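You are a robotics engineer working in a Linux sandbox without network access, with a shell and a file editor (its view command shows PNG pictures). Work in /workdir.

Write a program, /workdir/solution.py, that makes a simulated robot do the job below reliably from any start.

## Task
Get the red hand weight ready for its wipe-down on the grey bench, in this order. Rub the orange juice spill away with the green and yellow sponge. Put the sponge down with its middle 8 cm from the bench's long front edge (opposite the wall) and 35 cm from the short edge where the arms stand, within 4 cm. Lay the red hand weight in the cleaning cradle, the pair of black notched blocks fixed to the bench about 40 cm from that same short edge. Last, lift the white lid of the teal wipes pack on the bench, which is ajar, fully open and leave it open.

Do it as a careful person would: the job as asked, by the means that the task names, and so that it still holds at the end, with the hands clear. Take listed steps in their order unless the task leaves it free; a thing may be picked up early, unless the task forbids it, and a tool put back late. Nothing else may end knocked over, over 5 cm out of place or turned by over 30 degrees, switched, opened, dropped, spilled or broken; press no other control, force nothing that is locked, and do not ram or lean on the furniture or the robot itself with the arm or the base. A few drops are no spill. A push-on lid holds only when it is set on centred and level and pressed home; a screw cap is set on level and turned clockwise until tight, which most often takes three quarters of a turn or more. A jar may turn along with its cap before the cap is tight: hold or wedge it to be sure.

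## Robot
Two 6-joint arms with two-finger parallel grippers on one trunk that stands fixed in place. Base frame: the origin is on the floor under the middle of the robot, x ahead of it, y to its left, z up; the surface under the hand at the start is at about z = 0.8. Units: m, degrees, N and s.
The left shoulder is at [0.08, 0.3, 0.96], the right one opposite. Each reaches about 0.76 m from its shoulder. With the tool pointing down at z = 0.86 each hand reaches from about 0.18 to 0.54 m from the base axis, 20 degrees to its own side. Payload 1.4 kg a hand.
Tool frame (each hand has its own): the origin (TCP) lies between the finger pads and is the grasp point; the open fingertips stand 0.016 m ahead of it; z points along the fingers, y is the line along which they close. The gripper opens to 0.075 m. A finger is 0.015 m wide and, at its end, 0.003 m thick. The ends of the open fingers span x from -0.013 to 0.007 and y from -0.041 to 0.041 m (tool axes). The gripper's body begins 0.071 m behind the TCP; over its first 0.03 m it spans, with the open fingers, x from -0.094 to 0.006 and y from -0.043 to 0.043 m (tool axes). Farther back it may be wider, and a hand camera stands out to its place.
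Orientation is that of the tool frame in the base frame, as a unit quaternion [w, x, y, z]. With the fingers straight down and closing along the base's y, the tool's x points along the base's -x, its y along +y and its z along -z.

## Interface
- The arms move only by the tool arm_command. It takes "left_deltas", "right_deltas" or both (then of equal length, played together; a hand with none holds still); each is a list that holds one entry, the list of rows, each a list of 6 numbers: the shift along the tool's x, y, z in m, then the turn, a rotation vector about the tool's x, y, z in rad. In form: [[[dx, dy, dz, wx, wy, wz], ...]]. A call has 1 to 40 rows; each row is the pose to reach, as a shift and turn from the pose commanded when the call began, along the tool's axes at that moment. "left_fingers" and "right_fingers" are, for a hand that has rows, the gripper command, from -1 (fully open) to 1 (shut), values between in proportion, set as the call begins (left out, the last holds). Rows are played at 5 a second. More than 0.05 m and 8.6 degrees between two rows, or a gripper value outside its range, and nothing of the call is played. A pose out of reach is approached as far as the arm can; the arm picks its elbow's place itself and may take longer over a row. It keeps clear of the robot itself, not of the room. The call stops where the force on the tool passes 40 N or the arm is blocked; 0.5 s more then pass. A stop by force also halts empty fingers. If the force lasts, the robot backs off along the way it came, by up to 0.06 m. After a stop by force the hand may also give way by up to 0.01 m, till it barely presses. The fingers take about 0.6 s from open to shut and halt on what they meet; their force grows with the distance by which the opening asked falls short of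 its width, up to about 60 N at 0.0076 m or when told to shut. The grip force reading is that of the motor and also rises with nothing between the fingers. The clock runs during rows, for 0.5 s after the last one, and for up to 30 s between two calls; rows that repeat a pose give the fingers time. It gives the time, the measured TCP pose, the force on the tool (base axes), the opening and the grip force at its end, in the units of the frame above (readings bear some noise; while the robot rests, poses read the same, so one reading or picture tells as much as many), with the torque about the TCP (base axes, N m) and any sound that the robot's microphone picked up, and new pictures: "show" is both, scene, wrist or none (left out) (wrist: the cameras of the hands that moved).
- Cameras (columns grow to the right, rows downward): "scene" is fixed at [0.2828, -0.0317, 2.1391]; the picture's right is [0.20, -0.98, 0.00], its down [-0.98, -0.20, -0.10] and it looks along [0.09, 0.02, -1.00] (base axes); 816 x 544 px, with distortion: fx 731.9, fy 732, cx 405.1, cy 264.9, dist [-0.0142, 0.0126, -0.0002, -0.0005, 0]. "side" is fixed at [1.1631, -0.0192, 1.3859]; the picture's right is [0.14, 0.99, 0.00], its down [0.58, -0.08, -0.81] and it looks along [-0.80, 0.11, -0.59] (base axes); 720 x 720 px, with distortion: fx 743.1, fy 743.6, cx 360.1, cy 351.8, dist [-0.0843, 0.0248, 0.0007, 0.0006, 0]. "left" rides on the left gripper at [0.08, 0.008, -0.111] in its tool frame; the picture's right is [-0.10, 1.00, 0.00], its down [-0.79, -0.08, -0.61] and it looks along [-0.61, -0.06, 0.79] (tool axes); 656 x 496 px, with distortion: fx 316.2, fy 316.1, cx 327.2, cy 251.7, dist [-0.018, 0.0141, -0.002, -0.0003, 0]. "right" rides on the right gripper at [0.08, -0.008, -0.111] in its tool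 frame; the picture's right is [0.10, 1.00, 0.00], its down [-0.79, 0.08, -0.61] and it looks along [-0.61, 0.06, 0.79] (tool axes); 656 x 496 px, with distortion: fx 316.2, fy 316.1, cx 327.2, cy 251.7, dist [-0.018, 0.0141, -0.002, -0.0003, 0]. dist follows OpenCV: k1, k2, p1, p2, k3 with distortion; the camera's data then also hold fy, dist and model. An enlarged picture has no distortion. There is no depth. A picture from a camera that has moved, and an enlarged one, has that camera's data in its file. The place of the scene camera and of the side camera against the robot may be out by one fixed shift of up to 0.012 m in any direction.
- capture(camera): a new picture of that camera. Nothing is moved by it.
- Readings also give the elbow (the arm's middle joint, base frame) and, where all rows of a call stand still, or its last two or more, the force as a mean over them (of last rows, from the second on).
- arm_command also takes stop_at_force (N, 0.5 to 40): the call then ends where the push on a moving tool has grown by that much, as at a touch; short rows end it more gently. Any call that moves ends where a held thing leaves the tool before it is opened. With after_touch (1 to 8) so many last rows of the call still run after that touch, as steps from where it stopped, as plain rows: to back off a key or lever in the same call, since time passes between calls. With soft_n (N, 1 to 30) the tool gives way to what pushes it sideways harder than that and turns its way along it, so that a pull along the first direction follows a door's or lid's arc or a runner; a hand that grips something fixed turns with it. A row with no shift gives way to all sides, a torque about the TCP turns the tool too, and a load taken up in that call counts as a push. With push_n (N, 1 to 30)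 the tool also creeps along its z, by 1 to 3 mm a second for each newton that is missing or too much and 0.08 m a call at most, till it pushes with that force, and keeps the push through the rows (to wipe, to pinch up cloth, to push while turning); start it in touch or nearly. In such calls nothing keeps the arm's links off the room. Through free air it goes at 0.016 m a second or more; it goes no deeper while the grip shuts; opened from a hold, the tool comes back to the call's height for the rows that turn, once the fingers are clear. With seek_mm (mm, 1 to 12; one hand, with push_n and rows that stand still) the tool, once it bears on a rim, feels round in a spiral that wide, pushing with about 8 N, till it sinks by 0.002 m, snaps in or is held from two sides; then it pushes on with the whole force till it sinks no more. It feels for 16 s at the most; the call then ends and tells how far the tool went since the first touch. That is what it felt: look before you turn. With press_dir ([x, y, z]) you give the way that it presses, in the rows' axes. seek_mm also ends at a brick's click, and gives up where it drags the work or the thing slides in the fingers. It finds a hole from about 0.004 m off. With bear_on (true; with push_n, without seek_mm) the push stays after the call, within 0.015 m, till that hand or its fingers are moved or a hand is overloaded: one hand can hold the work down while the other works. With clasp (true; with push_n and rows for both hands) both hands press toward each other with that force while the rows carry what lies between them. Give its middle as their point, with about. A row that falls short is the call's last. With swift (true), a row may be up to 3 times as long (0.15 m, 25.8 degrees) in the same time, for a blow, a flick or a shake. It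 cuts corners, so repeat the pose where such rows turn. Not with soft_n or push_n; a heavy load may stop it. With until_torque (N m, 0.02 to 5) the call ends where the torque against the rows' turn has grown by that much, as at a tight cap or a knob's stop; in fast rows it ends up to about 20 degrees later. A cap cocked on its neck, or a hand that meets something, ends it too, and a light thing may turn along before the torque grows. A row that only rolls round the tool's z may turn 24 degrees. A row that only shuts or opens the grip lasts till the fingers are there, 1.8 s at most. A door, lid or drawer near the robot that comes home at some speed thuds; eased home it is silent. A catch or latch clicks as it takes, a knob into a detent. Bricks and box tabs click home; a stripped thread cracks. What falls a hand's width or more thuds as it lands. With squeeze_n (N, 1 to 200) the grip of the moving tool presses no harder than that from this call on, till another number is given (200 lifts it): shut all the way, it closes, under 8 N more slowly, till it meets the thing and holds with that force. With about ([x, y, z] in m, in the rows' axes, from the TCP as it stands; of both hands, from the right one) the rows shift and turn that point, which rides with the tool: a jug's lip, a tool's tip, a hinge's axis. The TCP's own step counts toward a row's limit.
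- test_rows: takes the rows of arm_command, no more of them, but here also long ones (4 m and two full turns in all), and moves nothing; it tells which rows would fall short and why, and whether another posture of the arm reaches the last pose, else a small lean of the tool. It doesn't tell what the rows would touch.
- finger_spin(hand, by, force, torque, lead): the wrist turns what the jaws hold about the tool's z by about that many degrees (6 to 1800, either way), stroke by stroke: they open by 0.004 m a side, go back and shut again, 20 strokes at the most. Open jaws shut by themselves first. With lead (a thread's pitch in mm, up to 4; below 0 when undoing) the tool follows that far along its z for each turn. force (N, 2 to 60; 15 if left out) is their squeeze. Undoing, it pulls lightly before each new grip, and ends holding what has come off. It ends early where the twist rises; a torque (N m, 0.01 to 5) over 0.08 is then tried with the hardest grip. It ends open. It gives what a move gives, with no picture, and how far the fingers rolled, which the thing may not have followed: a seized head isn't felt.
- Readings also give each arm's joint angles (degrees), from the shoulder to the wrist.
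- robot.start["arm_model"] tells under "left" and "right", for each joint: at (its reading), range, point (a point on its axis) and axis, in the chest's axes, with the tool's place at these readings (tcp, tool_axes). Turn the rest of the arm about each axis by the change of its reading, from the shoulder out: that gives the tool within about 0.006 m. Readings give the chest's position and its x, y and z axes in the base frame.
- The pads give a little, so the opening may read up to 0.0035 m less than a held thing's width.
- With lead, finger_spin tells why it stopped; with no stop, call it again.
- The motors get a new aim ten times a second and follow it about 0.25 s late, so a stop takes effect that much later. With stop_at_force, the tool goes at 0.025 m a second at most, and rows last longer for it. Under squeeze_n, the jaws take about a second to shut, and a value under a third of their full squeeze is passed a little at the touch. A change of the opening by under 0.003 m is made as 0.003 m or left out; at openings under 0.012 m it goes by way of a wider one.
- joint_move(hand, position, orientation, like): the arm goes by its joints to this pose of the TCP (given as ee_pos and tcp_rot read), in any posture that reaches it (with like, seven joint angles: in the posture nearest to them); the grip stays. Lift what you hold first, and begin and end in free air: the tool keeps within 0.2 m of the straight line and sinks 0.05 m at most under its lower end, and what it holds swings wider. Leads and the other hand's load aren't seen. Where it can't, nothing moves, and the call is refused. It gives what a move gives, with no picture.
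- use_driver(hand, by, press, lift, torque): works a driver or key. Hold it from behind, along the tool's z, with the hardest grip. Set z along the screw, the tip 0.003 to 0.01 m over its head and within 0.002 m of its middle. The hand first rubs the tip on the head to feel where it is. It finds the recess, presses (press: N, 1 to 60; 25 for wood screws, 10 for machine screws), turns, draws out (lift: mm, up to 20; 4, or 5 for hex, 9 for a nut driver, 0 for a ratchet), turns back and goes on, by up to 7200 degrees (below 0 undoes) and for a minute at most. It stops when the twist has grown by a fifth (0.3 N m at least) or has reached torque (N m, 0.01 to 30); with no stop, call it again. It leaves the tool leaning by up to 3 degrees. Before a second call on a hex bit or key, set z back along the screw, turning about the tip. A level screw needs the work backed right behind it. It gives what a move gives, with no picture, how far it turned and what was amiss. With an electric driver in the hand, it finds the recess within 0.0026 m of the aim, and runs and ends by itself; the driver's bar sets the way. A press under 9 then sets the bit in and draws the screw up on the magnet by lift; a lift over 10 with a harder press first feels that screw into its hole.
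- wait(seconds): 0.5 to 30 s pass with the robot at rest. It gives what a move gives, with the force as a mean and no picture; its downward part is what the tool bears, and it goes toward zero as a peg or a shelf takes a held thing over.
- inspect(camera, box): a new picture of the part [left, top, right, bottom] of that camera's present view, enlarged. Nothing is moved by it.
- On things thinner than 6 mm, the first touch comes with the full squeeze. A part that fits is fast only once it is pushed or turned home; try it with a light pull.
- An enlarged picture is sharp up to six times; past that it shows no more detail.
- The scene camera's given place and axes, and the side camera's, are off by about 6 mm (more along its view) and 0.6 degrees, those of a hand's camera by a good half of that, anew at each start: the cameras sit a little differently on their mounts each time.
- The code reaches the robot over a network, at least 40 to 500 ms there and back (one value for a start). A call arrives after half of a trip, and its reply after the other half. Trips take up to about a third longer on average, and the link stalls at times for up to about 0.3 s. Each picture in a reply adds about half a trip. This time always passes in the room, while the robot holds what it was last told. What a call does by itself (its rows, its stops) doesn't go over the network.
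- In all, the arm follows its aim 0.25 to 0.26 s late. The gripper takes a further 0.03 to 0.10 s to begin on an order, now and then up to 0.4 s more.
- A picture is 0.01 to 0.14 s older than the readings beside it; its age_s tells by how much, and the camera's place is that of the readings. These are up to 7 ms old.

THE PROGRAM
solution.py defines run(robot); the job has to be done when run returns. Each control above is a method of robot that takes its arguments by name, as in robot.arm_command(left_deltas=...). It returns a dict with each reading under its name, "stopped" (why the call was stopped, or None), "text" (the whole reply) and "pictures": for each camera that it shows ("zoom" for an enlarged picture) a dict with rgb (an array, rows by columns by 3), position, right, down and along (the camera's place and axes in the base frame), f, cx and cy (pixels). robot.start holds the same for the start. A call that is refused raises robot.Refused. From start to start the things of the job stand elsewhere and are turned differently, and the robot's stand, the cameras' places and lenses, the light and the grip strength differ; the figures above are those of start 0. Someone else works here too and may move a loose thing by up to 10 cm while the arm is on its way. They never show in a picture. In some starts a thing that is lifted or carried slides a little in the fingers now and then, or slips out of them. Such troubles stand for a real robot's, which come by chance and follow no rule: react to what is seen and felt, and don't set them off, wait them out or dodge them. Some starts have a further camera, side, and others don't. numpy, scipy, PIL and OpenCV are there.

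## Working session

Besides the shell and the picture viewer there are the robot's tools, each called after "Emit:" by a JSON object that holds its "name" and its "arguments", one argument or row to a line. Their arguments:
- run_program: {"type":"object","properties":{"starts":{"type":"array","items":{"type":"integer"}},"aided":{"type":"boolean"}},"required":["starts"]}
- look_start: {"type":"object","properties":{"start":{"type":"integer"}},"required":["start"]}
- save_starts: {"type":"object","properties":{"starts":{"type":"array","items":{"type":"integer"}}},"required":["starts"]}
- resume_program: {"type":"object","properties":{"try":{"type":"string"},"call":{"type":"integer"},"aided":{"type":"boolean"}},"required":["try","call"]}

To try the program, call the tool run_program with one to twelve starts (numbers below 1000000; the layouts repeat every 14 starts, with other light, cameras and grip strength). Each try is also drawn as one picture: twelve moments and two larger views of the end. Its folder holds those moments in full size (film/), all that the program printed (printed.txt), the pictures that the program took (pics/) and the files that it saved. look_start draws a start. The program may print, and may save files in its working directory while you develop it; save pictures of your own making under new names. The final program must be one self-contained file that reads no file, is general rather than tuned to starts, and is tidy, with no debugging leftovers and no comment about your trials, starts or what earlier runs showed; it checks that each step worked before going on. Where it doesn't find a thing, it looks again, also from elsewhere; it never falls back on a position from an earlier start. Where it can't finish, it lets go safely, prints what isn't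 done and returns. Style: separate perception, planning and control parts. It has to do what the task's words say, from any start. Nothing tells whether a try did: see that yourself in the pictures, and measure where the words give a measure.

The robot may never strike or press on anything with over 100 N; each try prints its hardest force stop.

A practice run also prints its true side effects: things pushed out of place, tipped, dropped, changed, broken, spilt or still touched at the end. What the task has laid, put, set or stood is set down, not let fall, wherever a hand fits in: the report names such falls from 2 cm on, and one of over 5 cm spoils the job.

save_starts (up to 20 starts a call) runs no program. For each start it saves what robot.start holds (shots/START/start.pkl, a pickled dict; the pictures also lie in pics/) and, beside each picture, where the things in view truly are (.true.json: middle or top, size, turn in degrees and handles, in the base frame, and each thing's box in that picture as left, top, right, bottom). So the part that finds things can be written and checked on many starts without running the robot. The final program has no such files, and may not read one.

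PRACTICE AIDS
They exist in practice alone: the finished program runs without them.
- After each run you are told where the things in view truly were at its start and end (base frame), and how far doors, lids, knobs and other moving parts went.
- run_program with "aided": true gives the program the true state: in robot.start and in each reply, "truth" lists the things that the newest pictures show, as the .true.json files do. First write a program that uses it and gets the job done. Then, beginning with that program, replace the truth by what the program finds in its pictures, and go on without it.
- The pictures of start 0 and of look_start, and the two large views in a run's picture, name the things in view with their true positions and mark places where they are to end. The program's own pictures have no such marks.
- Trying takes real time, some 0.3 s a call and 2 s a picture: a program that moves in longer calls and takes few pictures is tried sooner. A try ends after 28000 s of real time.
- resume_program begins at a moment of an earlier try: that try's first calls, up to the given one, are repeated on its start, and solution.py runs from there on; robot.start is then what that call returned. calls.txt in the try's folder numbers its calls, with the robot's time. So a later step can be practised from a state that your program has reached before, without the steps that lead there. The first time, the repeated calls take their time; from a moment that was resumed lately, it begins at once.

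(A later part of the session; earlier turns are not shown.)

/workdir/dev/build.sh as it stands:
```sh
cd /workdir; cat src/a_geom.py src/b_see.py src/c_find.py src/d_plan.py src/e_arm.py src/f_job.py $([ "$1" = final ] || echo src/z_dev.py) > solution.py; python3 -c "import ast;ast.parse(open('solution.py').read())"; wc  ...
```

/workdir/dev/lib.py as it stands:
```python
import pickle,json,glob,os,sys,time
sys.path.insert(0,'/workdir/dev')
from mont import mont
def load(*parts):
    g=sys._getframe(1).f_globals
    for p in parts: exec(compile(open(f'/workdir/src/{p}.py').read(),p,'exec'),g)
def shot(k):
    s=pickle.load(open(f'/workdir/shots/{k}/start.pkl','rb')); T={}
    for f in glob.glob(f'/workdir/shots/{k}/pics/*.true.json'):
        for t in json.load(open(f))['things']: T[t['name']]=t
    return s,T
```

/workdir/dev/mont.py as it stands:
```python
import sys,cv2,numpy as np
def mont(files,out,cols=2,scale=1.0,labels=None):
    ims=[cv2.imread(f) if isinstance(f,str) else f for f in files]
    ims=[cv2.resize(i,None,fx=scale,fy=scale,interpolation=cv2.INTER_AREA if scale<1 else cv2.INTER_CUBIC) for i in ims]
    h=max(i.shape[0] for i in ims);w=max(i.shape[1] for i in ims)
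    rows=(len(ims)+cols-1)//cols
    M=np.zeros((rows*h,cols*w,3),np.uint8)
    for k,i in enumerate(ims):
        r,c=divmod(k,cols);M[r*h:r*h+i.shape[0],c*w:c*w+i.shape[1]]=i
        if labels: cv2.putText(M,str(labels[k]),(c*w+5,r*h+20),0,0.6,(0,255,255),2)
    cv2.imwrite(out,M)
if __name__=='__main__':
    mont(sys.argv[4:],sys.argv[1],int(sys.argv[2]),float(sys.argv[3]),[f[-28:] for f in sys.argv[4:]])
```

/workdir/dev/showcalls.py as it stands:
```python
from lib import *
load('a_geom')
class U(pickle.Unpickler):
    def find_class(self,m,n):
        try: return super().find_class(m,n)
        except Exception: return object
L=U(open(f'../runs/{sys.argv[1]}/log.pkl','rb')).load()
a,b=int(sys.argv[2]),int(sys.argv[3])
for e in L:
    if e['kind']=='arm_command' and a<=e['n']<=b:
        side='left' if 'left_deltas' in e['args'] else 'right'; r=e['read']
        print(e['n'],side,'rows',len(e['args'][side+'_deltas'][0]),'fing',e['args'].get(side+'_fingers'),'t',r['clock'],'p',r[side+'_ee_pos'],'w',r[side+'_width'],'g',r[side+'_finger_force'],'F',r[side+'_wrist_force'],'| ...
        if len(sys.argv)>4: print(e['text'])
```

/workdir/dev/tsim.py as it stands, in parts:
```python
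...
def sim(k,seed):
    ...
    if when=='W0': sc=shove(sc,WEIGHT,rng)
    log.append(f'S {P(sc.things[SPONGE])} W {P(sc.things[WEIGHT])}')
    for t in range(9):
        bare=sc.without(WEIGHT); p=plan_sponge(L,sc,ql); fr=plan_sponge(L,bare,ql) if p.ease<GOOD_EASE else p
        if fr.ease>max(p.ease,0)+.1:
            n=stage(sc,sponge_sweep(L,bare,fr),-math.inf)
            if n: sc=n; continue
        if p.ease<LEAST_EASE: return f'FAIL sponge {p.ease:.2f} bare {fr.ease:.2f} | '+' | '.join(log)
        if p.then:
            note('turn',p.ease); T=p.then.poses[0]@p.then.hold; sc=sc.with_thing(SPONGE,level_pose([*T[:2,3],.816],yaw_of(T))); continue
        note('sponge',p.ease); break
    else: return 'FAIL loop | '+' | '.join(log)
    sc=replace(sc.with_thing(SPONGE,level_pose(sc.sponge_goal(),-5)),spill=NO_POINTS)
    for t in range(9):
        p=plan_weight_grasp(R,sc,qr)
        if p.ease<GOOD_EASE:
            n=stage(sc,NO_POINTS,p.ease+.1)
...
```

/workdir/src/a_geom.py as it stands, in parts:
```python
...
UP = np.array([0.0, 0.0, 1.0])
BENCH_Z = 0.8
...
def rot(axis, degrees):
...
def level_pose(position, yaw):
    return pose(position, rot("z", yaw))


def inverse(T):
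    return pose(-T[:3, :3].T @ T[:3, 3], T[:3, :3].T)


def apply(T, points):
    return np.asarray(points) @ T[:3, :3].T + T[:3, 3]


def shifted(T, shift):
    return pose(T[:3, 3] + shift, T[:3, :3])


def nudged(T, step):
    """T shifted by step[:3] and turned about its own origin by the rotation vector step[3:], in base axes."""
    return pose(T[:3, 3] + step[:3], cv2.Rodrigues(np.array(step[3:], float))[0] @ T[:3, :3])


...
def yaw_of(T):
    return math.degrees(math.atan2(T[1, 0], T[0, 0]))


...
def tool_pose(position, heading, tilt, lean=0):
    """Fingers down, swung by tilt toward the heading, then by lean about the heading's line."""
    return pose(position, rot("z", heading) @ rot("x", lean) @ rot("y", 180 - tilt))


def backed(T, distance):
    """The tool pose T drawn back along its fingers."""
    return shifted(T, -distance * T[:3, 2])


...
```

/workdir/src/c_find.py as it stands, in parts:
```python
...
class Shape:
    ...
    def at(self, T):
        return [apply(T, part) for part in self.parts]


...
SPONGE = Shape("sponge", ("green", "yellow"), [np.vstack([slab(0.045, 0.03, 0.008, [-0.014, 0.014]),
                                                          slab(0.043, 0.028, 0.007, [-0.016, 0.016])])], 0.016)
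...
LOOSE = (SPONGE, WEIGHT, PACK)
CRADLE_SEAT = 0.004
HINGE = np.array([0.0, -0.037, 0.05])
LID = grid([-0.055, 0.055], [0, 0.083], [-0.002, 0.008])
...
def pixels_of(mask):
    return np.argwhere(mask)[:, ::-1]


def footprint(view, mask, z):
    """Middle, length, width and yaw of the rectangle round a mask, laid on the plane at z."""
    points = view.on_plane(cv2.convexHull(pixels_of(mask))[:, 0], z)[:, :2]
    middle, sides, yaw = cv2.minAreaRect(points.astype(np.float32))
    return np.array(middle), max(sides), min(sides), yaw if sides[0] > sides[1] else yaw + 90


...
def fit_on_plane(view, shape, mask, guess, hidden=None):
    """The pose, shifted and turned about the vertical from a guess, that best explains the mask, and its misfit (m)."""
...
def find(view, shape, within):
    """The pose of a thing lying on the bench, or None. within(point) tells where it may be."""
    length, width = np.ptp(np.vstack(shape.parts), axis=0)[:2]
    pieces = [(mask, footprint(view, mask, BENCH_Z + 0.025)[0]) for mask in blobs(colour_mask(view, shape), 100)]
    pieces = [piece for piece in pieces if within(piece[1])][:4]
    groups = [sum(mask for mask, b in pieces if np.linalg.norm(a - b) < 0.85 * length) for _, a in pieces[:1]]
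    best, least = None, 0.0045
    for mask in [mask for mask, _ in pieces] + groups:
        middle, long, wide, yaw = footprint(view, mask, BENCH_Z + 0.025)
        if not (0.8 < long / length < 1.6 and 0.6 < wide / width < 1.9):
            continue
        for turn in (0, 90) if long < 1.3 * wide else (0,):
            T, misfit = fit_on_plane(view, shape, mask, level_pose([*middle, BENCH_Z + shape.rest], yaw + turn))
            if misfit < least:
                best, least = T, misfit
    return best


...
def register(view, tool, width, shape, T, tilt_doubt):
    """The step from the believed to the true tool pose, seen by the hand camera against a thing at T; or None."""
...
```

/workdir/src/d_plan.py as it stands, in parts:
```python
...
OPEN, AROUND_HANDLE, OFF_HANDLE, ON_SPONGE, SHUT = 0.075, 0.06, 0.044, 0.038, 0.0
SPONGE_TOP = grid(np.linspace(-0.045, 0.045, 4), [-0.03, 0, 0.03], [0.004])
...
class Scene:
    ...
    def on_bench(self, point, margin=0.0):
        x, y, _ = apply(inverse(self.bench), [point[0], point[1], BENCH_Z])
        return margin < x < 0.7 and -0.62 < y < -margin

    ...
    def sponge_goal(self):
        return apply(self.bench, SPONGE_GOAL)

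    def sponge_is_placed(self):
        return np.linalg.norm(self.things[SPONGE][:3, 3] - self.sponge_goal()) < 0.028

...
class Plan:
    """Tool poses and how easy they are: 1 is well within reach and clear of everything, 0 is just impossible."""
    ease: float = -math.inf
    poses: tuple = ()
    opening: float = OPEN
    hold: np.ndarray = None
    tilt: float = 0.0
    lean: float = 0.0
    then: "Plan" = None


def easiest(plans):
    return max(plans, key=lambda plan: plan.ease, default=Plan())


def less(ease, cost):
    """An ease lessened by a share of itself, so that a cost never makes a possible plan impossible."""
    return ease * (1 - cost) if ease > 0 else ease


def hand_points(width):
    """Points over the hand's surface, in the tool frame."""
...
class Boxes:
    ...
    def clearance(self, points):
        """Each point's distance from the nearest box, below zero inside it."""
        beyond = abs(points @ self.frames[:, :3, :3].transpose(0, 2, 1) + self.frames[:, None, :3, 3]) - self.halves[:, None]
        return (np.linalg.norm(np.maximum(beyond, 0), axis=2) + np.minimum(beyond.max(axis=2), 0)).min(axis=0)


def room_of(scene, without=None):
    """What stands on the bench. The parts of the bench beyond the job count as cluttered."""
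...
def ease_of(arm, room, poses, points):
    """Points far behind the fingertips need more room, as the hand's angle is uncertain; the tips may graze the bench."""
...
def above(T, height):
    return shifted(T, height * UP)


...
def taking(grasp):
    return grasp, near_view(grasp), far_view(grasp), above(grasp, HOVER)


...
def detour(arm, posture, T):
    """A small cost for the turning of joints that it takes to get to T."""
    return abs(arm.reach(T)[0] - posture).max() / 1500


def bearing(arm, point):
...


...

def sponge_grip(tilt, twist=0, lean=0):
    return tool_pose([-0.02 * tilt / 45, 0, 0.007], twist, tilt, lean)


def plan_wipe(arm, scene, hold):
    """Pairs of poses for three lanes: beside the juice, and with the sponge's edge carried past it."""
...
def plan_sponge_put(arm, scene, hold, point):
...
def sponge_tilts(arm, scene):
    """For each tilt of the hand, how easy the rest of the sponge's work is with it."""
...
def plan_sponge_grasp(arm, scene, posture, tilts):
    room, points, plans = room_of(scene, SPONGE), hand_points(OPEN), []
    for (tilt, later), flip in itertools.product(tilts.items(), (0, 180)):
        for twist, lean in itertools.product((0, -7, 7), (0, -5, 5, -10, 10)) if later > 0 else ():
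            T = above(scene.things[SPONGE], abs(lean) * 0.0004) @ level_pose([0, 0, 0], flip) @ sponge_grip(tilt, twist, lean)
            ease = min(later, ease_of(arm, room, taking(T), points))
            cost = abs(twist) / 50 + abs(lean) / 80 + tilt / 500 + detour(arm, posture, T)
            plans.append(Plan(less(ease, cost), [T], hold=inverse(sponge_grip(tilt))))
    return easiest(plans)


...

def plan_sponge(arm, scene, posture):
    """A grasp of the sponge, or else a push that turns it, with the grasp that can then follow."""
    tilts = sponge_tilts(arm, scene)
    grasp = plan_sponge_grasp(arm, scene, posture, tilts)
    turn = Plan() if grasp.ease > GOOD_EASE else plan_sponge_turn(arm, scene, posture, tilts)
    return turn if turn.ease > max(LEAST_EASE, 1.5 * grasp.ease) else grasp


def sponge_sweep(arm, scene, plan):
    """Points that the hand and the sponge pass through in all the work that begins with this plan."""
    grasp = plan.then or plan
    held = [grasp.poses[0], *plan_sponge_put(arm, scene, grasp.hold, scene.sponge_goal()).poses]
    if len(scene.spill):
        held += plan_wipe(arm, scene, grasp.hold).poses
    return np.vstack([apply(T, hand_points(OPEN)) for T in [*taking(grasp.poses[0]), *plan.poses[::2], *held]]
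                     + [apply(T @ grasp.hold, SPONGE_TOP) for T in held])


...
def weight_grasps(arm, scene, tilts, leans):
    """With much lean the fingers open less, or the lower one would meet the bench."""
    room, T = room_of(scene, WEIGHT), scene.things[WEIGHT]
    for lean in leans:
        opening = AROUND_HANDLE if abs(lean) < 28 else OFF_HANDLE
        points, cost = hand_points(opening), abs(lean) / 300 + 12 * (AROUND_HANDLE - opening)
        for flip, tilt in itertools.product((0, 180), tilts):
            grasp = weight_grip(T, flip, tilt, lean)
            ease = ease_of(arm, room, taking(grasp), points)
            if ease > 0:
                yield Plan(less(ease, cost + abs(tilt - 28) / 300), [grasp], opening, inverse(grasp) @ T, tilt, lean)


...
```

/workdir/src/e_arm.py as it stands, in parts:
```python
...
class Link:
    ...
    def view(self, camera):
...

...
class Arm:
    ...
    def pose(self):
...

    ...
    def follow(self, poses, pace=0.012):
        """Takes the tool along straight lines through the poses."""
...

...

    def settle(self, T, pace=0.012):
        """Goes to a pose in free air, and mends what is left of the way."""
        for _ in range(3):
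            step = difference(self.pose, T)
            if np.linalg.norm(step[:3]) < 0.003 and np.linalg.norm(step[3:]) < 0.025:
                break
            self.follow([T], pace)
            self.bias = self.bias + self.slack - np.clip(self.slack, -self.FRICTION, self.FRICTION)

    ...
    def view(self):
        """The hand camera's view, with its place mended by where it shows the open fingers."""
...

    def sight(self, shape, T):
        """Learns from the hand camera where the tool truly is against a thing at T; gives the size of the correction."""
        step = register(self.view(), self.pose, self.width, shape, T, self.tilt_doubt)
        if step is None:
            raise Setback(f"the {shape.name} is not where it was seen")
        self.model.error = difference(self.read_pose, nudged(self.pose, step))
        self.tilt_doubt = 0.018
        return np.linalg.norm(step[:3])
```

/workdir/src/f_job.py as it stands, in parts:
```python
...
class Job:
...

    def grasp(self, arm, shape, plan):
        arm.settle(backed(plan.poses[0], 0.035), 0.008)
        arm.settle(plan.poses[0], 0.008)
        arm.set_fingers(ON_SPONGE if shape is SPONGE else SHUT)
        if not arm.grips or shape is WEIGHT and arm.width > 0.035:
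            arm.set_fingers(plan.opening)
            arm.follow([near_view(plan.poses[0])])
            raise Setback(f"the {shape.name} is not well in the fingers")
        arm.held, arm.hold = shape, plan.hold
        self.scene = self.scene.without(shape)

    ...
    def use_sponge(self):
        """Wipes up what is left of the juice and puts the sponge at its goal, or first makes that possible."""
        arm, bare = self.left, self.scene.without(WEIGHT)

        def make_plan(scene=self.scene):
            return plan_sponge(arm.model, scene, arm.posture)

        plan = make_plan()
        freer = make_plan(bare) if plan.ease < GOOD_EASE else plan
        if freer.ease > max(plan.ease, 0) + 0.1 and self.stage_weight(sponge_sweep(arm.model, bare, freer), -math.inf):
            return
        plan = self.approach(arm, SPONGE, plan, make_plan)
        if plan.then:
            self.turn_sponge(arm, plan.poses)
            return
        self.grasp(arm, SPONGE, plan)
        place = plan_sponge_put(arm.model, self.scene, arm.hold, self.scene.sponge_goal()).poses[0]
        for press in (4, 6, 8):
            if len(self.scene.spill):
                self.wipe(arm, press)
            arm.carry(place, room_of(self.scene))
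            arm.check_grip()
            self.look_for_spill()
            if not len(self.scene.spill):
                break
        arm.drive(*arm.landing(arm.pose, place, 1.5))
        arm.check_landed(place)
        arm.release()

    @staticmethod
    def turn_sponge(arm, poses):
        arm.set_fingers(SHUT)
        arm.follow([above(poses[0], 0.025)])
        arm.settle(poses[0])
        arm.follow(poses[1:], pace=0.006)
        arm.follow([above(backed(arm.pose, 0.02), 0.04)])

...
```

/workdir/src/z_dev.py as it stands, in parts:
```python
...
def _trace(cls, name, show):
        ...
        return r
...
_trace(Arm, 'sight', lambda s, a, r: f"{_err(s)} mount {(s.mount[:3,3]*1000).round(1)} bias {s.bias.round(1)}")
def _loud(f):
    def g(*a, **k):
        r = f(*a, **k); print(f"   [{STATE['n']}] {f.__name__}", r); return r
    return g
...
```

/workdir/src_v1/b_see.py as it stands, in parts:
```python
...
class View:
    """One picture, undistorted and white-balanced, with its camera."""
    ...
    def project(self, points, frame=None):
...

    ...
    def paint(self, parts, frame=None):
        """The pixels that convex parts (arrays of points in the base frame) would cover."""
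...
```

View /workdir/runs/018_start9/film.png

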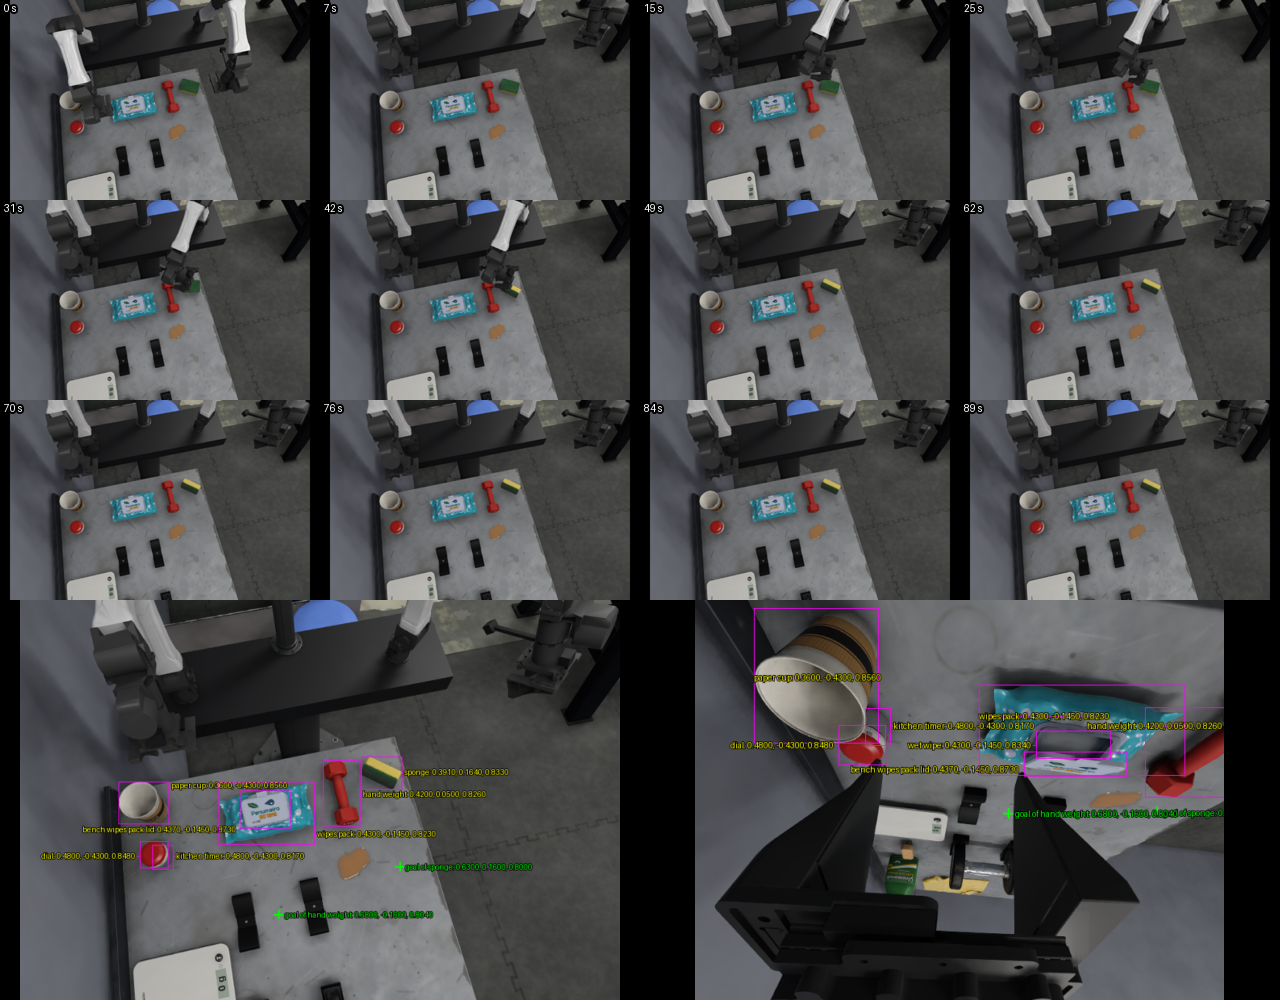

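```bash
cd /workdir/dev; python3 showcalls.py 018_start9 10 19 t | cut -c1-400 | head -120; cat > showtruth.py <<'E'
from lib import *
class U(pickle.Unpickler):
    def find_class(self,m,n):
        try: return super().find_class(m,n)
        except Exception: return object
L=U(open(f'../runs/{sys.argv[1]}/log.pkl','rb')).load(); last=None
for e in L:
    if e.get('truth'):
        tr=e['truth']; tr=tr['things'] if isinstance(tr,dict) and 'things' in tr else tr
        for t in tr:
            if isinstance(t,dict) and t.get('name')==sys.argv[2] and t!=last: last=t; print(e['n'],{k:v for k,v in t.items() if k not in('name',)})
E
python3 showtruth.py 018_start9 sponge; cat ../runs/018_start9/calls.txt | head -30
```

```text
11 left rows 4 fing None t 29.3 p [0.3577, 0.1254, 0.8573] w 0.0751 g 0.1 F [0.8, -3.5, 1.0] | None
clock: 29.3
left_ee_pos: [0.3577, 0.1254, 0.8573]
left_tcp_rot: [0.307, -0.427, 0.837, 0.155]
left_wrist_force: [0.8, -3.5, 1.0]
left_wrist_torque: [-0.03, 0.1, 0.06]
left_width: 0.0751
left_finger_force: 0.1
left_joint angles: [42.7, 24.1, 0.0, 106.7, 54.7, 129.9, 98.7]
left_elbow: [0.1539, 0.2131, 1.201]
right_ee_pos: [0.2978, -0.3005, 1.019]
right_tcp_rot: [0.173, 0.003, 0.985, 0.001]
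right_wrist_force: [1.9, 0.6, 1.3]
right_wrist_torque: [-0.03, 0.03, -0.05]
right_width: 0.0751
right_finger_force: 0.1
right_joint angles: [-0.2, -15.5, 0.0, 108.9, 66.8, 89.9, 0.2]
right_elbow: [0.009, -0.3, 1.214]
left joints allow a turn about the tool's z of: [220.0, -10.0]
chest position: [-0.0001, 0.0001, 0.9599]
chest axes: [[1.0, 0.0, 0.0], [0.0, 1.0, 0.0], [0.0, 0.0, 1.0]]
12 left rows 5 fing None t 31.1 p [0.3759, 0.1419, 0.8325] w 0.0751 g 0.1 F [-0.1, -1.5, 2.4] | None
clock: 31.1
left_ee_pos: [0.3759, 0.1419, 0.8325]
left_tcp_rot: [0.31, -0.43, 0.836, 0.145]
left_wrist_force: [-0.1, -1.5, 2.4]
left_wrist_torque: [-0.02, 0.0, 0.02]
left_width: 0.0751
left_finger_force: 0.1
left_joint angles: [38.6, 25.5, 0.0, 111.0, 44.2, 130.0, 93.2]
left_elbow: [0.1641, 0.2171, 1.1981]
right_ee_pos: [0.2978, -0.3006, 1.0189]
right_tcp_rot: [0.173, 0.003, 0.985, 0.001]
right_wrist_force: [1.9, -0.7, 0.2]
right_wrist_torque: [0.0, -0.01, 0.0]
right_width: 0.0751
right_finger_force: 0.0
right_joint angles: [-0.2, -15.5, 0.0, 108.9, 66.8, 89.9, 0.2]
right_elbow: [0.009, -0.3, 1.214]
left joints allow a turn about the tool's z of: [220.0, -20.0]
chest position: [-0.0001, 0.0001, 0.9599]
chest axes: [[1.0, 0.0, 0.0], [0.0, 1.0, 0.0], [0.0, 0.0, 1.0]]
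13 left rows 1 fing None t 32.0 p [0.3745, 0.1426, 0.8321] w 0.0751 g 0.2 F [-0.5, 2.2, 1.9] | None
clock: 32.0
left_ee_pos: [0.3745, 0.1426, 0.8321]
left_tcp_rot: [0.311, -0.429, 0.835, 0.148]
left_wrist_force: [-0.5, 2.2, 1.9]
left_wrist_torque: [-0.09, 0.02, -0.06]
left_width: 0.0751
left_finger_force: 0.2
left_joint angles: [38.7, 25.5, 0.0, 111.1, 44.4, 130.3, 93.4]
left_elbow: [0.164, 0.2161, 1.198]
right_ee_pos: [0.2978, -0.3006, 1.0189]
right_tcp_rot: [0.173, 0.003, 0.985, 0.001]
right_wrist_force: [1.0, -0.1, 0.5]
right_wrist_torque: [0.03, -0.02, -0.02]
right_width: 0.0751
right_finger_force: 0.1
right_joint angles: [-0.2, -15.5, 0.0, 108.9, 66.8, 89.9, 0.2]
right_elbow: [0.009, -0.3, 1.214]
left joints allow a turn about the tool's z of: [220.0, -20.0]
chest position: [-0.0001, 0.0001, 0.9599]
chest axes: [[1.0, 0.0, 0.0], [0.0, 1.0, 0.0], [0.0, 0.0, 1.0]]
14 left rows 4 fing -0.01333333333333342 t 34.2 p [0.3755, 0.1431, 0.8323] w 0.0385 g 5.6 F [-1.5, 2.6, 2.7] | None
clock: 34.2
left_ee_pos: [0.3755, 0.1431, 0.8323]
left_tcp_rot: [0.312, -0.43, 0.834, 0.149]
left_wrist_force: [-1.5, 2.6, 2.7]
left_mean force: [-1.19, 0.68, 2.33]
left_wrist_torque: [-0.08, -0.01, -0.05]
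left_width: 0.0385
left_finger_force: 5.6
left_joint angles: [38.6, 25.6, 0.0, 111.0, 44.5, 130.4, 93.5]
left_elbow: [0.1652, 0.2161, 1.1979]
right_ee_pos: [0.2975, -0.3005, 1.0188]
right_tcp_rot: [0.173, 0.003, 0.985, 0.001]
right_wrist_force: [2.2, -1.1, 1.2]
right_mean force: [1.41, 0.41, 0.61]
right_wrist_torque: [0.02, -0.04, 0.0]
right_width: 0.0751
right_finger_force: 0.0
right_joint angles: [-0.2, -15.5, 0.0, 108.9, 66.8, 89.9, 0.2]
right_elbow: [0.009, -0.3, 1.214]
left joints allow a turn about the tool's z of: [220.0, -20.0]
chest position: [-0.0001, 0.0001, 0.9599]
chest axes: [[1.0, 0.0, 0.0], [0.0, 1.0, 0.0], [0.0, 0.0, 1.0]]
15 left rows 40 fing None t 36.4 p [0.3743, 0.1445, 0.8632] w 0.0377 g 1.6 F [-0.8, 0.4, -0.4] | stopped in row 4 (left hand): the held thing left the tool; the commanded pose is now the measured one
clock: 36.4
left_ee_pos: [0.3743, 0.1445, 0.8632]
left_tcp_rot: [0.314, -0.428, 0.833, 0.154]
left_wrist_force: [-0.8, 0.4, -0.4]
left_wrist_torque: [0.02, 0.01, -0.01]
left_width: 0.0377
left_finger_force: 1.6
left_joint angles: [38.8, 22.4, 0.0, 107.8, 51.5, 130.8, 93.8]
left_elbow: [0.1539, 0.225, 1.204]
right_ee_pos: [0.2976, -0.3004, 1.0188]
right_tcp_rot: [0.173, 0.003, 0.985, 0.001]
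right_wrist_force: [-0.5, 0.2, 0.3]
right_wrist_torque: [0.0, 0.0, -0.01]
right_width: 0.0751
right_finger_force: 0.0
right_joint angles: [-0.2, -15.5, 0.0, 108.9, 66.8, 89.9, 0.2]
right_elbow: [0.009, -0.3, 1.214]
left joints allow a turn about the tool's z of: [220.0, -20.0]
chest position: [-0.0001, 0.0001, 0.9599]
chest axes: [[1.0, 0.0, 0.0], [0.0, 1.0, 0.0], [0.0, 0.0, 1.0]]
stopped in row 4 (left hand): the held thing left the tool; the commanded pose is now the measured one
16 left rows 6 fing None t 38.4 p [0.3708, 0.1468, 0.8368] w 0.0377 g 2.2 F [-1.6, -0.4, 6.8] | None
clock: 38.4
left_ee_pos: [0.3708, 0.1468, 0.8368]
left_tcp_rot: [0.311, -0.425, 0.835, 0.16]
left_wrist_force: [-1.6, -0.4, 6.8]
left_wrist_torque: [-0.08, 0.05, -0.01]
left_width: 0.0377
left_finger_force: 2.2
left_joint angles: [38.8, 25.1, 0.0, 110.7, 46.8, 130.8, 93.8]
left_elbow: [0.1631, 0.217, 1.1989]
right_ee_pos: [0.2976, -0.3004, 1.0188]
right_tcp_rot: [0.173, 0.003, 0.985, 0.001]
1 {'centre': [0.386, 0.164, 0.816], 'corners': [[0.338, 0.139, 0.803], [0.391, 0.11, 0.803], [0.434, 0.189, 0.817], [0.381, 0.218, 0.803]], 'top_z': 0.832}
12 {'centre': [0.386, 0.168, 0.824], 'corners': [[0.342, 0.133, 0.82], [0.405, 0.121, 0.815], [0.429, 0.202, 0.828], [0.366, 0.22, 0.822]], 'top_z': 0.849}
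13 {'centre': [0.385, 0.169, 0.824], 'corners': [[0.342, 0.134, 0.82], [0.405, 0.122, 0.815], [0.428, 0.203, 0.828], [0.366, 0.221, 0.823]], 'top_z': 0.849}
14 {'centre': [0.389, 0.168, 0.825], 'corners': [[0.344, 0.136, 0.822], [0.395, 0.121, 0.801], [0.434, 0.201, 0.83], [0.369, 0.217, 0.831]], 'top_z': 0.855}
15 {'centre': [0.39, 0.165, 0.838], 'corners': [[0.346, 0.135, 0.853], [0.401, 0.113, 0.829], [0.432, 0.197, 0.821], [0.377, 0.217, 0.85]], 'top_z': 0.872}
16 {'centre': [0.387, 0.167, 0.826], 'corners': [[0.341, 0.137, 0.826], [0.398, 0.116, 0.815], [0.434, 0.196, 0.826], [0.374, 0.218, 0.841]], 'top_z': 0.862}
17 {'centre': [0.386, 0.168, 0.825], 'corners': [[0.339, 0.139, 0.825], [0.396, 0.117, 0.817], [0.433, 0.197, 0.827], [0.373, 0.219, 0.84]], 'top_z': 0.861}
18 {'centre': [0.408, 0.159, 0.833], 'corners': [[0.366, 0.135, 0.851], [0.388, 0.115, 0.814], [0.451, 0.184, 0.813], [0.428, 0.204, 0.853]], 'top_z': 0.865}
19 {'centre': [0.391, 0.164, 0.833], 'corners': [[0.35, 0.138, 0.814], [0.373, 0.118, 0.852], [0.433, 0.189, 0.851], [0.409, 0.209, 0.813]], 'top_z': 0.865}
20 {'centre': [0.391, 0.164, 0.833], 'corners': [[0.35, 0.138, 0.814], [0.373, 0.119, 0.852], [0.433, 0.19, 0.851], [0.409, 0.209, 0.813]], 'top_z': 0.865}
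1 3.8 s arm_command
2 6.3 s arm_command
3 6.5 s capture
4 11.1 s arm_command
5 14.9 s arm_command
6 15.2 s capture
7 16.9 s capture
8 25.1 s arm_command
9 25.4 s capture
10 26.3 s capture
11 29.3 s arm_command
12 31.1 s arm_command
13 32.0 s arm_command
14 34.2 s arm_command
15 36.4 s arm_command
16 38.4 s arm_command
17 39.3 s arm_command
18 42.0 s arm_command
19 44.2 s arm_command
20 48.4 s arm_command
21 48.6 s capture
22 49.3 s capture
23 52.6 s arm_command
24 52.9 s capture
25 56.5 s arm_command
26 58.7 s arm_command
27 59.0 s capture
28 61.8 s arm_command
29 62.1 s capture
30 62.8 s capture
```

```bash
cd /workdir/dev; python3 showreg.py 018_start9; python3 - <<'E'
from lib import *
load('a_geom','b_see','c_find','d_plan')
class U(pickle.Unpickler):
    def find_class(self,m,n):
        try: return super().find_class(m,n)
        except Exception: return object
L=U(open('../runs/018_start9/log.pkl','rb')).load()
S=[e for e in L if e['kind']=='reg'][-1]['T']
for e in L:
    if e['kind']=='send' and 8<=e['n']<=14:
        T=inverse(S)@nudged(e['read'],e['error']); A=inverse(S)@nudged(e['aim'],e['error'])
        print(e['n'],'tcp',(T[:3,3]*1000).round(1),'y',T[:3,1].round(3),'z',T[:3,2].round(3),'tips',(apply(T,[[0,.0375,.016],[0,-.0375,.016]])*1000).round(1).tolist(),'aim',(A[:3,3]*1000).round(1))
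print(yaw_of(S)); c=np.array([[0.338, 0.139], [0.391, 0.11], [0.434, 0.189], [0.381, 0.218]]); d=c[2]-c[1]; print(math.degrees(math.atan2(d[1],d[0])))
E
```

```text
7 [-0.00600674  0.01491478 -0.01241231  0.00233809  0.01024376 -0.00136712] [-0.00600674  0.01491478 -0.01241231  0.00233809  0.01024376 -0.00136712]
10 [-0.00050083  0.00311499  0.00296603  0.00373679 -0.00135759  0.01081564] [-0.00050083  0.00311499  0.00296603  0.00373679 -0.00135759  0.01081564]
8 tcp [-56.1   5.1  50.2] y [0.118 0.993 0.004] z [ 0.635 -0.073 -0.769] tips [[-41.5, 41.1, 38.0], [-50.4, -33.3, 37.8]] aim [-55.7   7.   47.8]
11 tcp [-40.8   4.8  31.9] y [0.122 0.992 0.008] z [ 0.641 -0.073 -0.764] tips [[-25.9, 40.9, 19.9], [-35.1, -33.5, 19.3]] aim [-37.4   5.3  29. ]
12 tcp [-17.6  -3.3   7.1] y [ 0.123  0.992 -0.013] z [ 0.636 -0.089 -0.766] tips [[-2.8, 32.5, -5.7], [-12.0, -41.9, -4.7]] aim [-13.8   2.6   2.2]
13 tcp [-17.6  -1.7   6.7] y [ 0.123  0.992 -0.009] z [ 0.641 -0.086 -0.763] tips [[-2.8, 34.1, -5.9], [-12.0, -40.3, -5.2]] aim [-15.7   4.6   2.8]
14 tcp [-16.7  -2.4   6.9] y [ 0.12   0.993 -0.009] z [ 0.643 -0.085 -0.761] tips [[-1.9, 33.5, -5.7], [-10.9, -41.0, -5.0]] aim [-15.7   4.6   2.8]
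61.565338479624835
61.44037952168018
```

View /tmp/r.png

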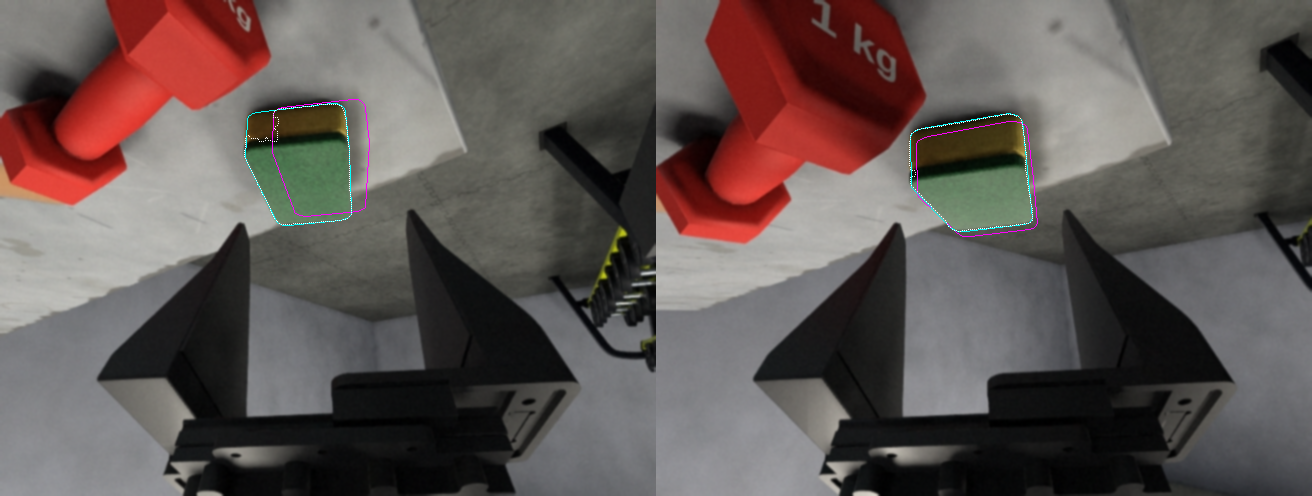

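```bash
cd /workdir/dev; cat > tlat.py <<'E'
from lib import *
load('a_geom','b_see','c_find','d_plan')
class U(pickle.Unpickler):
    def find_class(self,m,n):
        try: return super().find_class(m,n)
        except Exception: return object
def tru(e,name):
    tr=e.get('truth') or []; tr=tr['things'] if isinstance(tr,dict) and 'things' in tr else tr
    return next((np.array(t['centre']) for t in tr if isinstance(t,dict) and t.get('name')==name),None)
for run in sys.argv[1:]:
    L=U(open(f'{run}/log.pkl','rb')).load(); reg=None; calls={e['n']:e for e in L if e['kind'] not in('reg','send')}
    for e in L:
        if e['kind']=='reg': reg=e
        if e['kind']=='send' and reg and reg['shape']=='sponge' and abs(calls[e['n']]['args'].get('left_fingers',9)+0.0133)<.01:
            S=reg['T']; T=inverse(S)@nudged(e['read'],e['error'])
            a,b=tru(calls[reg['n']],'sponge'),tru(calls[e['n']],'sponge')
            if a is not None and b is not None:
                sh=S[:3,:3].T@(b-a); mid=T[:3,3]-T[:3,0]*0
                # lateral place of the fingers' mid-plane at the sponge's middle
                lat=(T[:3,3]@T[:3,1]-sh[0]*T[0,1])/T[1,1]; sg=np.sign(T[1,1])
                print(run[-11:],e['n'],'tilt',round(math.degrees(math.acos(-T[2,2]))),'y',T[:3,1].round(2),'shift',(sh*1000).round(1),'believed',round(lat*1000,1),'err(tool y)',round(sg*(sh[1]-lat)*1000,1))
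            reg=None
E
python3 tlat.py ../runs/01[3458]*
```

```text
Traceback (most recent call last):
  File "/workdir/dev/tlat.py", line 11, in <module>
    L=U(open(f'{run}/log.pkl','rb')).load(); reg=None; calls={e['n']:e for e in L if e['kind'] not in('reg','send')}
                                                                                     ~^^^^^^^^
TypeError: string indices must be integers, not 'str'
```

```bash
cd /workdir/dev; python3 tlat.py ../runs/01[458]*
```

```text
014_start10 44 tilt 46 y [ 0.12 -0.98  0.18] shift [-1.8 -7.4  2. ] believed -6.9 err(tool y) 0.5
/014_start5 48 tilt 46 y [ 0.   -1.    0.08] shift [-0.4 -0.9  1. ] believed -1.6 err(tool y) -0.7
/014_start8 33 tilt 46 y [-0. -1. -0.] shift [-3.  -0.3  1. ] believed 1.2 err(tool y) 1.5
015_start11 14 tilt 41 y [-0.13 -0.99  0.08] shift [-4.8 -2.5  2. ] believed 2.6 err(tool y) 5.1
015_start12 31 tilt 45 y [ 0. -1. -0.] shift [-0.6  1.3  0. ] believed 1.3 err(tool y) 0.1
/015_start2 31 tilt 41 y [ 0.   -1.    0.09] shift [-0.6 -3.1  1. ] believed -2.2 err(tool y) 0.9
/015_start4 32 tilt 36 y [ 0.  1. -0.] shift [ 1.  -0.3  1. ] believed -2.2 err(tool y) 1.9
/015_start7 16 tilt 36 y [ 0.    0.99 -0.17] shift [ 0.6 -3.1  1. ] believed -2.2 err(tool y) -0.9
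018_start10 43 tilt 51 y [-0.    0.98  0.18] shift [2.3 4.6 1. ] believed 4.1 err(tool y) 0.4
018_start11 14 tilt 41 y [-0.12 -0.99  0.08] shift [-1.7 -3.2  1. ] believed 3.0 err(tool y) 6.2
/018_start6 29 tilt 51 y [-0.   -0.98  0.18] shift [-2.4 -5.6  1. ] believed -3.3 err(tool y) 2.3
/018_start8 29 tilt 51 y [-0.   -1.   -0.01] shift [-2.  -0.2  1. ] believed 0.4 err(tool y) 0.7
/018_start9 14 tilt 40 y [ 0.12  0.99 -0.01] shift [ 4.9 -0.7  9. ] believed -5.1 err(tool y) 4.3
```

```bash
cd /workdir; python3 - <<'E'
def edit(path,pairs):
    s=open(path).read()
    for a,b in pairs:
        assert s.count(a)==1,(a,s.count(a)); s=s.replace(a,b)
    open(path,'w').write(s)
edit('src/c_find.py',[
('''CRADLE_SEAT = 0.004
''','''SPONGE_ON_EDGE = pose([0, 0, 0.033], rot("x", 90))
CRADLE_SEAT = 0.004
'''),
('''    best, least = None, 0.0045
    for mask in [mask for mask, _ in pieces] + groups:
        middle, long, wide, yaw = footprint(view, mask, BENCH_Z + 0.025)
        if not (0.8 < long / length < 1.6 and 0.6 < wide / width < 1.9):
            continue
        for turn in (0, 90) if long < 1.3 * wide else (0,):
            T, misfit = fit_on_plane(view, shape, mask, level_pose([*middle, BENCH_Z + shape.rest], yaw + turn))
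            if misfit < least:
                best, least = T, misfit
    return best
''','''    stances = [(pose(shape.rest * UP), 0.0)] + ([(SPONGE_ON_EDGE, 0.001)] if shape is SPONGE else [])
    best, least = None, 0.0045
    for mask in [mask for mask, _ in pieces] + groups:
        middle, long, wide, yaw = footprint(view, mask, BENCH_Z + 0.025)
        if not (0.8 < long / length < 1.6 and 0.45 < wide / width < 1.9):
            continue
        for turn, (stance, doubt) in itertools.product((0, 90) if long < 1.3 * wide else (0,), stances):
            T, misfit = fit_on_plane(view, shape, mask, level_pose([*middle, BENCH_Z], yaw + turn) @ stance)
            if misfit + doubt < least:
                best, least = T, misfit + doubt
    return best if best is None or lies_flat(best) else facing_green(view, best)


def lies_flat(T):
    return T[2, 2] > 0.5


def facing_green(view, T):
    """The pose of the sponge on its edge, turned so that its z points out of the green face."""
    inside = view.paint(SPONGE.at(T))
    green, way = pixels_of(view.mask("green") & inside), np.diff(view.project(apply(T, [[0, 0, 0], [0, 0, 0.01]])), axis=0)[0]
    return T if ((green - pixels_of(inside).mean(axis=0)) @ way).sum() > 0 else T @ pose(rotation=rot("y", 180))
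'''),
])
edit('src/d_plan.py',[
('''        return np.linalg.norm(self.things[SPONGE][:3, 3] - self.sponge_goal()) < 0.028''',
 '''        return lies_flat(self.things[SPONGE]) and np.linalg.norm(self.things[SPONGE][:3, 3] - self.sponge_goal()) < 0.028'''),
('''    hold: np.ndarray = None
''','''    hold: np.ndarray = None
    entry: np.ndarray = None
'''),
('''def sponge_grip(tilt, twist=0, lean=0):
    return tool_pose([-0.02 * tilt / 45, 0, 0.007], twist, tilt, lean)
''','''def sponge_grip(tilt, twist=0, lean=0):
    """The tool in the sponge's frame, with the fingertips equally far from both sides."""
    T = tool_pose([-0.02 * tilt / 45, 0, 0.007 + 0.0004 * abs(lean)], twist, tilt, lean)
    return shifted(T, [0, -0.012 * T[1, 2], 0])
'''),
('''            T = above(scene.things[SPONGE], abs(lean) * 0.0004) @ level_pose([0, 0, 0], flip) @ sponge_grip(tilt, twist, lean)
            ease = min(later, ease_of(arm, room, taking(T), points))
            cost = abs(twist) / 50 + abs(lean) / 80 + tilt / 500 + detour(arm, posture, T)
            plans.append(Plan(less(ease, cost), [T], hold=inverse(sponge_grip(tilt))))
''','''            sponge, plain = scene.things[SPONGE] @ level_pose([0, 0, 0], flip), sponge_grip(tilt)
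            T = sponge @ sponge_grip(tilt, twist, lean)
            entry = shifted(T, 0.032 / plain[2, 2] * (sponge @ plain)[:3, 2])
            ease = min(later, ease_of(arm, room, taking(T), points))
            cost = abs(twist) / 35 + abs(lean) / 60 + tilt / 500 + detour(arm, posture, T)
            plans.append(Plan(less(ease, cost), [T], hold=inverse(plain), entry=entry))
'''),
('''def plan_sponge(arm, scene, posture):
    """A grasp of the sponge, or else a push that turns it, with the grasp that can then follow."""
    tilts = sponge_tilts(arm, scene)
''','''def plan_sponge_topple(arm, scene):
    """A push with shut fingers that lays a sponge on its edge flat again, green side up where there is room."""
    sponge, room, plans = scene.things[SPONGE], room_of(scene, SPONGE), []
    for side, tilt, turn in itertools.product((1, -1), range(5, 56, 10), (0, 30, -30)):
        way, top = -side * sponge[:3, 2], sponge[:3, 3] + 0.021 * UP
        after = level_pose([*(top + 0.05 * way)[:2], BENCH_Z + SPONGE.rest], yaw_of(sponge))
        if scene.on_bench(after[:3, 3], 0.02) and room.clearance(apply(after, SPONGE_TOP)).min() > -0.005:
            poses = [backed(tool_pose(top + gone * way, bearing(arm, top) + turn, tilt), 0.016) for gone in (-0.05, 0.025)]
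            ease = ease_of(arm, room, [*taking(poses[0]), poses[1]], hand_points(SHUT))
            plans.append(Plan(less(ease, 0.4 * (1 - side) + tilt / 200 + abs(turn) / 200), poses))
    return easiest(plans)


def plan_sponge(arm, scene, posture):
    """A grasp of the sponge, or else a push (a plan without a hold) that prepares for one."""
    if not lies_flat(scene.things[SPONGE]):
        return plan_sponge_topple(arm, scene)
    tilts = sponge_tilts(arm, scene)
'''),
('''    grasp = plan.then or plan
    held = [grasp.poses[0], *plan_sponge_put(arm, scene, grasp.hold, scene.sponge_goal()).poses]
    if len(scene.spill):
        held += plan_wipe(arm, scene, grasp.hold).poses
    return np.vstack([apply(T, hand_points(OPEN)) for T in [*taking(grasp.poses[0]), *plan.poses[::2], *held]]
                     + [apply(T @ grasp.hold, SPONGE_TOP) for T in held])
''','''    grasp, held = plan.then or plan, []
    if grasp.hold is not None:
        held += [grasp.poses[0], *plan_sponge_put(arm, scene, grasp.hold, scene.sponge_goal()).poses]
        held += plan_wipe(arm, scene, grasp.hold).poses if len(scene.spill) else []
    return np.vstack([apply(T, hand_points(OPEN)) for T in [*taking(grasp.poses[0]), *plan.poses, *held]]
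                     + [apply(T @ grasp.hold, SPONGE_TOP) for T in held])
'''),
("[grasp], opening, inverse(grasp) @ T, tilt, lean)","[grasp], opening, inverse(grasp) @ T,\n                           backed(grasp, 0.035), tilt, lean)"),
])
edit('src/e_arm.py',[
('''    def settle(self, T, pace=0.012):''','''    def settle(self, T, pace=0.012, within=0.003):'''),
("np.linalg.norm(step[:3]) < 0.003 and","np.linalg.norm(step[:3]) < within and"),
('''    def sight(self, shape, T):
        """Learns from the hand camera where the tool truly is against a thing at T; gives the size of the correction."""
        step = register(self.view(), self.pose, self.width, shape, T, self.tilt_doubt)
''','''    def misplacement(self, shape, T):
        return register(self.view(), self.pose, self.width, shape, T, self.tilt_doubt)

    def sees_unmoved(self, shape, T):
        step = self.misplacement(shape, T)
        return step is not None and np.linalg.norm(step[:3]) < 0.007

    def sight(self, shape, T):
        """Learns from the hand camera where the tool truly is against a thing at T; gives the size of the correction."""
        step = self.misplacement(shape, T)
'''),
])
edit('src/f_job.py',[
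('''    def grasp(self, arm, shape, plan):
        arm.settle(backed(plan.poses[0], 0.035), 0.008)
        arm.settle(plan.poses[0], 0.008)
''','''    def straddle_sponge(self, arm, plan):
        """The open fingers barely clear the sponge, so they are centred just over it, and drawn back if one lands on it."""
        for _ in range(3):
            arm.settle(plan.entry, 0.008)
            self.sight(arm, SPONGE)
            arm.settle(plan.entry, 0.008, within=0.0015)
            arm.follow(plan.poses[:1], 0.006)
            if arm.sees_unmoved(SPONGE, self.scene.things[SPONGE]):
                return

    def grasp(self, arm, shape, plan):
        if shape is SPONGE:
            self.straddle_sponge(arm, plan)
        else:
            arm.settle(plan.entry, 0.008)
        arm.settle(plan.poses[0], 0.008)
'''),
('''        if plan.then:
            self.turn_sponge(arm, plan.poses)''','''        if plan.hold is None:
            self.push_sponge(arm, plan.poses)'''),
("def turn_sponge(","def push_sponge("),
])
edit('src/z_dev.py',[
("def _loud(f):","_trace(Arm, 'misplacement', lambda s, a, r: f\"{None if r is None else ((r[:3]*1000).round(1), np.degrees(r[3:]).round(1))} tips {(apply(inverse(a[1]) @ s.pose, [[0, s.width/2, .016], [0, -s.width/2, .016]])*1000).round(1).tolist()}\")\ndef _loud(f):"),
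])
E
sed -i 's/if p.then:/if p.hold is None:/' dev/tsim.py
sh dev/build.sh; cd dev; cat tfind.py | head -40; python3 - <<'E'
from lib import *
load('a_geom','b_see','c_find','d_plan')
class U(pickle.Unpickler):
    def find_class(self,m,n):
        try: return super().find_class(m,n)
        except Exception: return object
for run,ns in (('018_start9',range(20,31)),('017_start6',(17,18,33))):
    L=U(open(f'../runs/{run}/log.pkl','rb')).load()
    for e in L:
        if e['kind']=='capture' and e['n'] in ns:
            v=View(e['pictures'][e['args']['camera']]); T=find(v,SPONGE,lambda p:True)
            print(run,e['n'],e['args'],None if T is None else (T[:3,3].round(3),T[:3,2].round(2)))
E
```

```text
1534 solution.py
from lib import *
load('a_geom','b_see','c_find')
def truepose(T):
    w=T['hand weight'];s=T['sponge'];c=np.array(s['corners']);e1=c[1]-c[0];e2=c[2]-c[1]
    e=e1 if np.linalg.norm(e1)>np.linalg.norm(e2) else e2
    return level_pose(w['centre'],w['yaw']+90),level_pose(s['centre'],math.degrees(math.atan2(e[1],e[0])))
if __name__=='__main__':
  cam=sys.argv[1]; M=pickle.load(open('dev/mount.pkl','rb'))
  for k in sorted(map(int,os.listdir('shots'))):
    s,T=shot(k); W,S=truepose(T); t0=time.time()
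    if cam=='hand':
        for side in('left','right'):
            v=View(s['pictures'][side]); tl=pose(s[side+'_ee_pos'],Rotation.from_quat(np.roll(s[side+'_tcp_rot'],-1)).as_matrix())
            m,c=find_mount(v,tl,s[side+'_width']); print(k,side,((m-inverse(tl)@v.frame)[:3,3]*1000).round(1),round(c,2),(M.get((side,k),np.zeros(3))*1000).round(1),end=' | ')
        print(); continue
    if cam not in s['pictures']: continue
    v=View(s['pictures'][cam]); C=find_cradle(v)
    if C is None: print(k,'no cradle'); continue
    c=np.array(T['right cleaning cradle']['top']); off=C[:2,3]-c[:2]; B=find_bench(v,C); out=f'{k} off {(off*1000).round()} yaw {yaw_of(C):.1f}'
    out+=f' corner {None if B is None else ((B[:2,3]-C[:2,3])*1000).round()}'
    within=lambda p:0.2<p[0]<0.9 and -0.3<p[1]<0.45; cov=[]
    for sh,G in((SPONGE,S),(WEIGHT,W),(PACK,level_pose(T['wipes pack']['centre'],90))):
        X=find(v,sh,within); out+=f' {sh.name} '+('None' if X is None else f'{((X[:2,3]-G[:2,3]-off)*1000).round()} {wrap(yaw_of(X)-yaw_of(G),180):.1f}')
        if X is not None: cov+=sh.at(X)
    if X is not None: out+=f' lid {measure_lid(v,facing_arms(X))[0]}'; cov.append(apply(lid_pose(facing_arms(X),30),LID_RIM))
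    sp=find_spill(v,within,cov); out+=f' spill {((sp.min(0)+sp.max(0))[:2]*500-C[:2,3]*1000).round()} {(np.ptp(sp,axis=0)[:2]*1000).round()}' if len(sp) else ' nospill'
    print(out,f'{time.time()-t0:.1f}s')
018_start9 21 {'camera': 'scene'} (array([0.379, 0.178, 0.833]), array([ 0.77, -0.64,  0.  ]))
018_start9 22 {'camera': 'side'} (array([0.385, 0.16 , 0.833]), array([ 0.77, -0.64,  0.  ]))
018_start9 24 {'camera': 'left'} (array([0.389, 0.169, 0.833]), array([ 0.77, -0.63,  0.  ]))
018_start9 27 {'camera': 'right'} None
018_start9 29 {'camera': 'scene'} (array([0.379, 0.178, 0.833]), array([ 0.77, -0.64,  0.  ]))
018_start9 30 {'camera': 'side'} (array([0.385, 0.16 , 0.833]), array([ 0.77, -0.64,  0.  ]))
017_start6 17 {'camera': 'scene'} (array([0.628, 0.227, 0.833]), array([-1., -0., -0.]))
017_start6 18 {'camera': 'side'} (array([0.626, 0.244, 0.833]), array([-1.  , -0.01, -0.  ]))
017_start6 33 {'camera': 'scene'} (array([0.676, 0.224, 0.816]), array([0., 0., 1.]))
```

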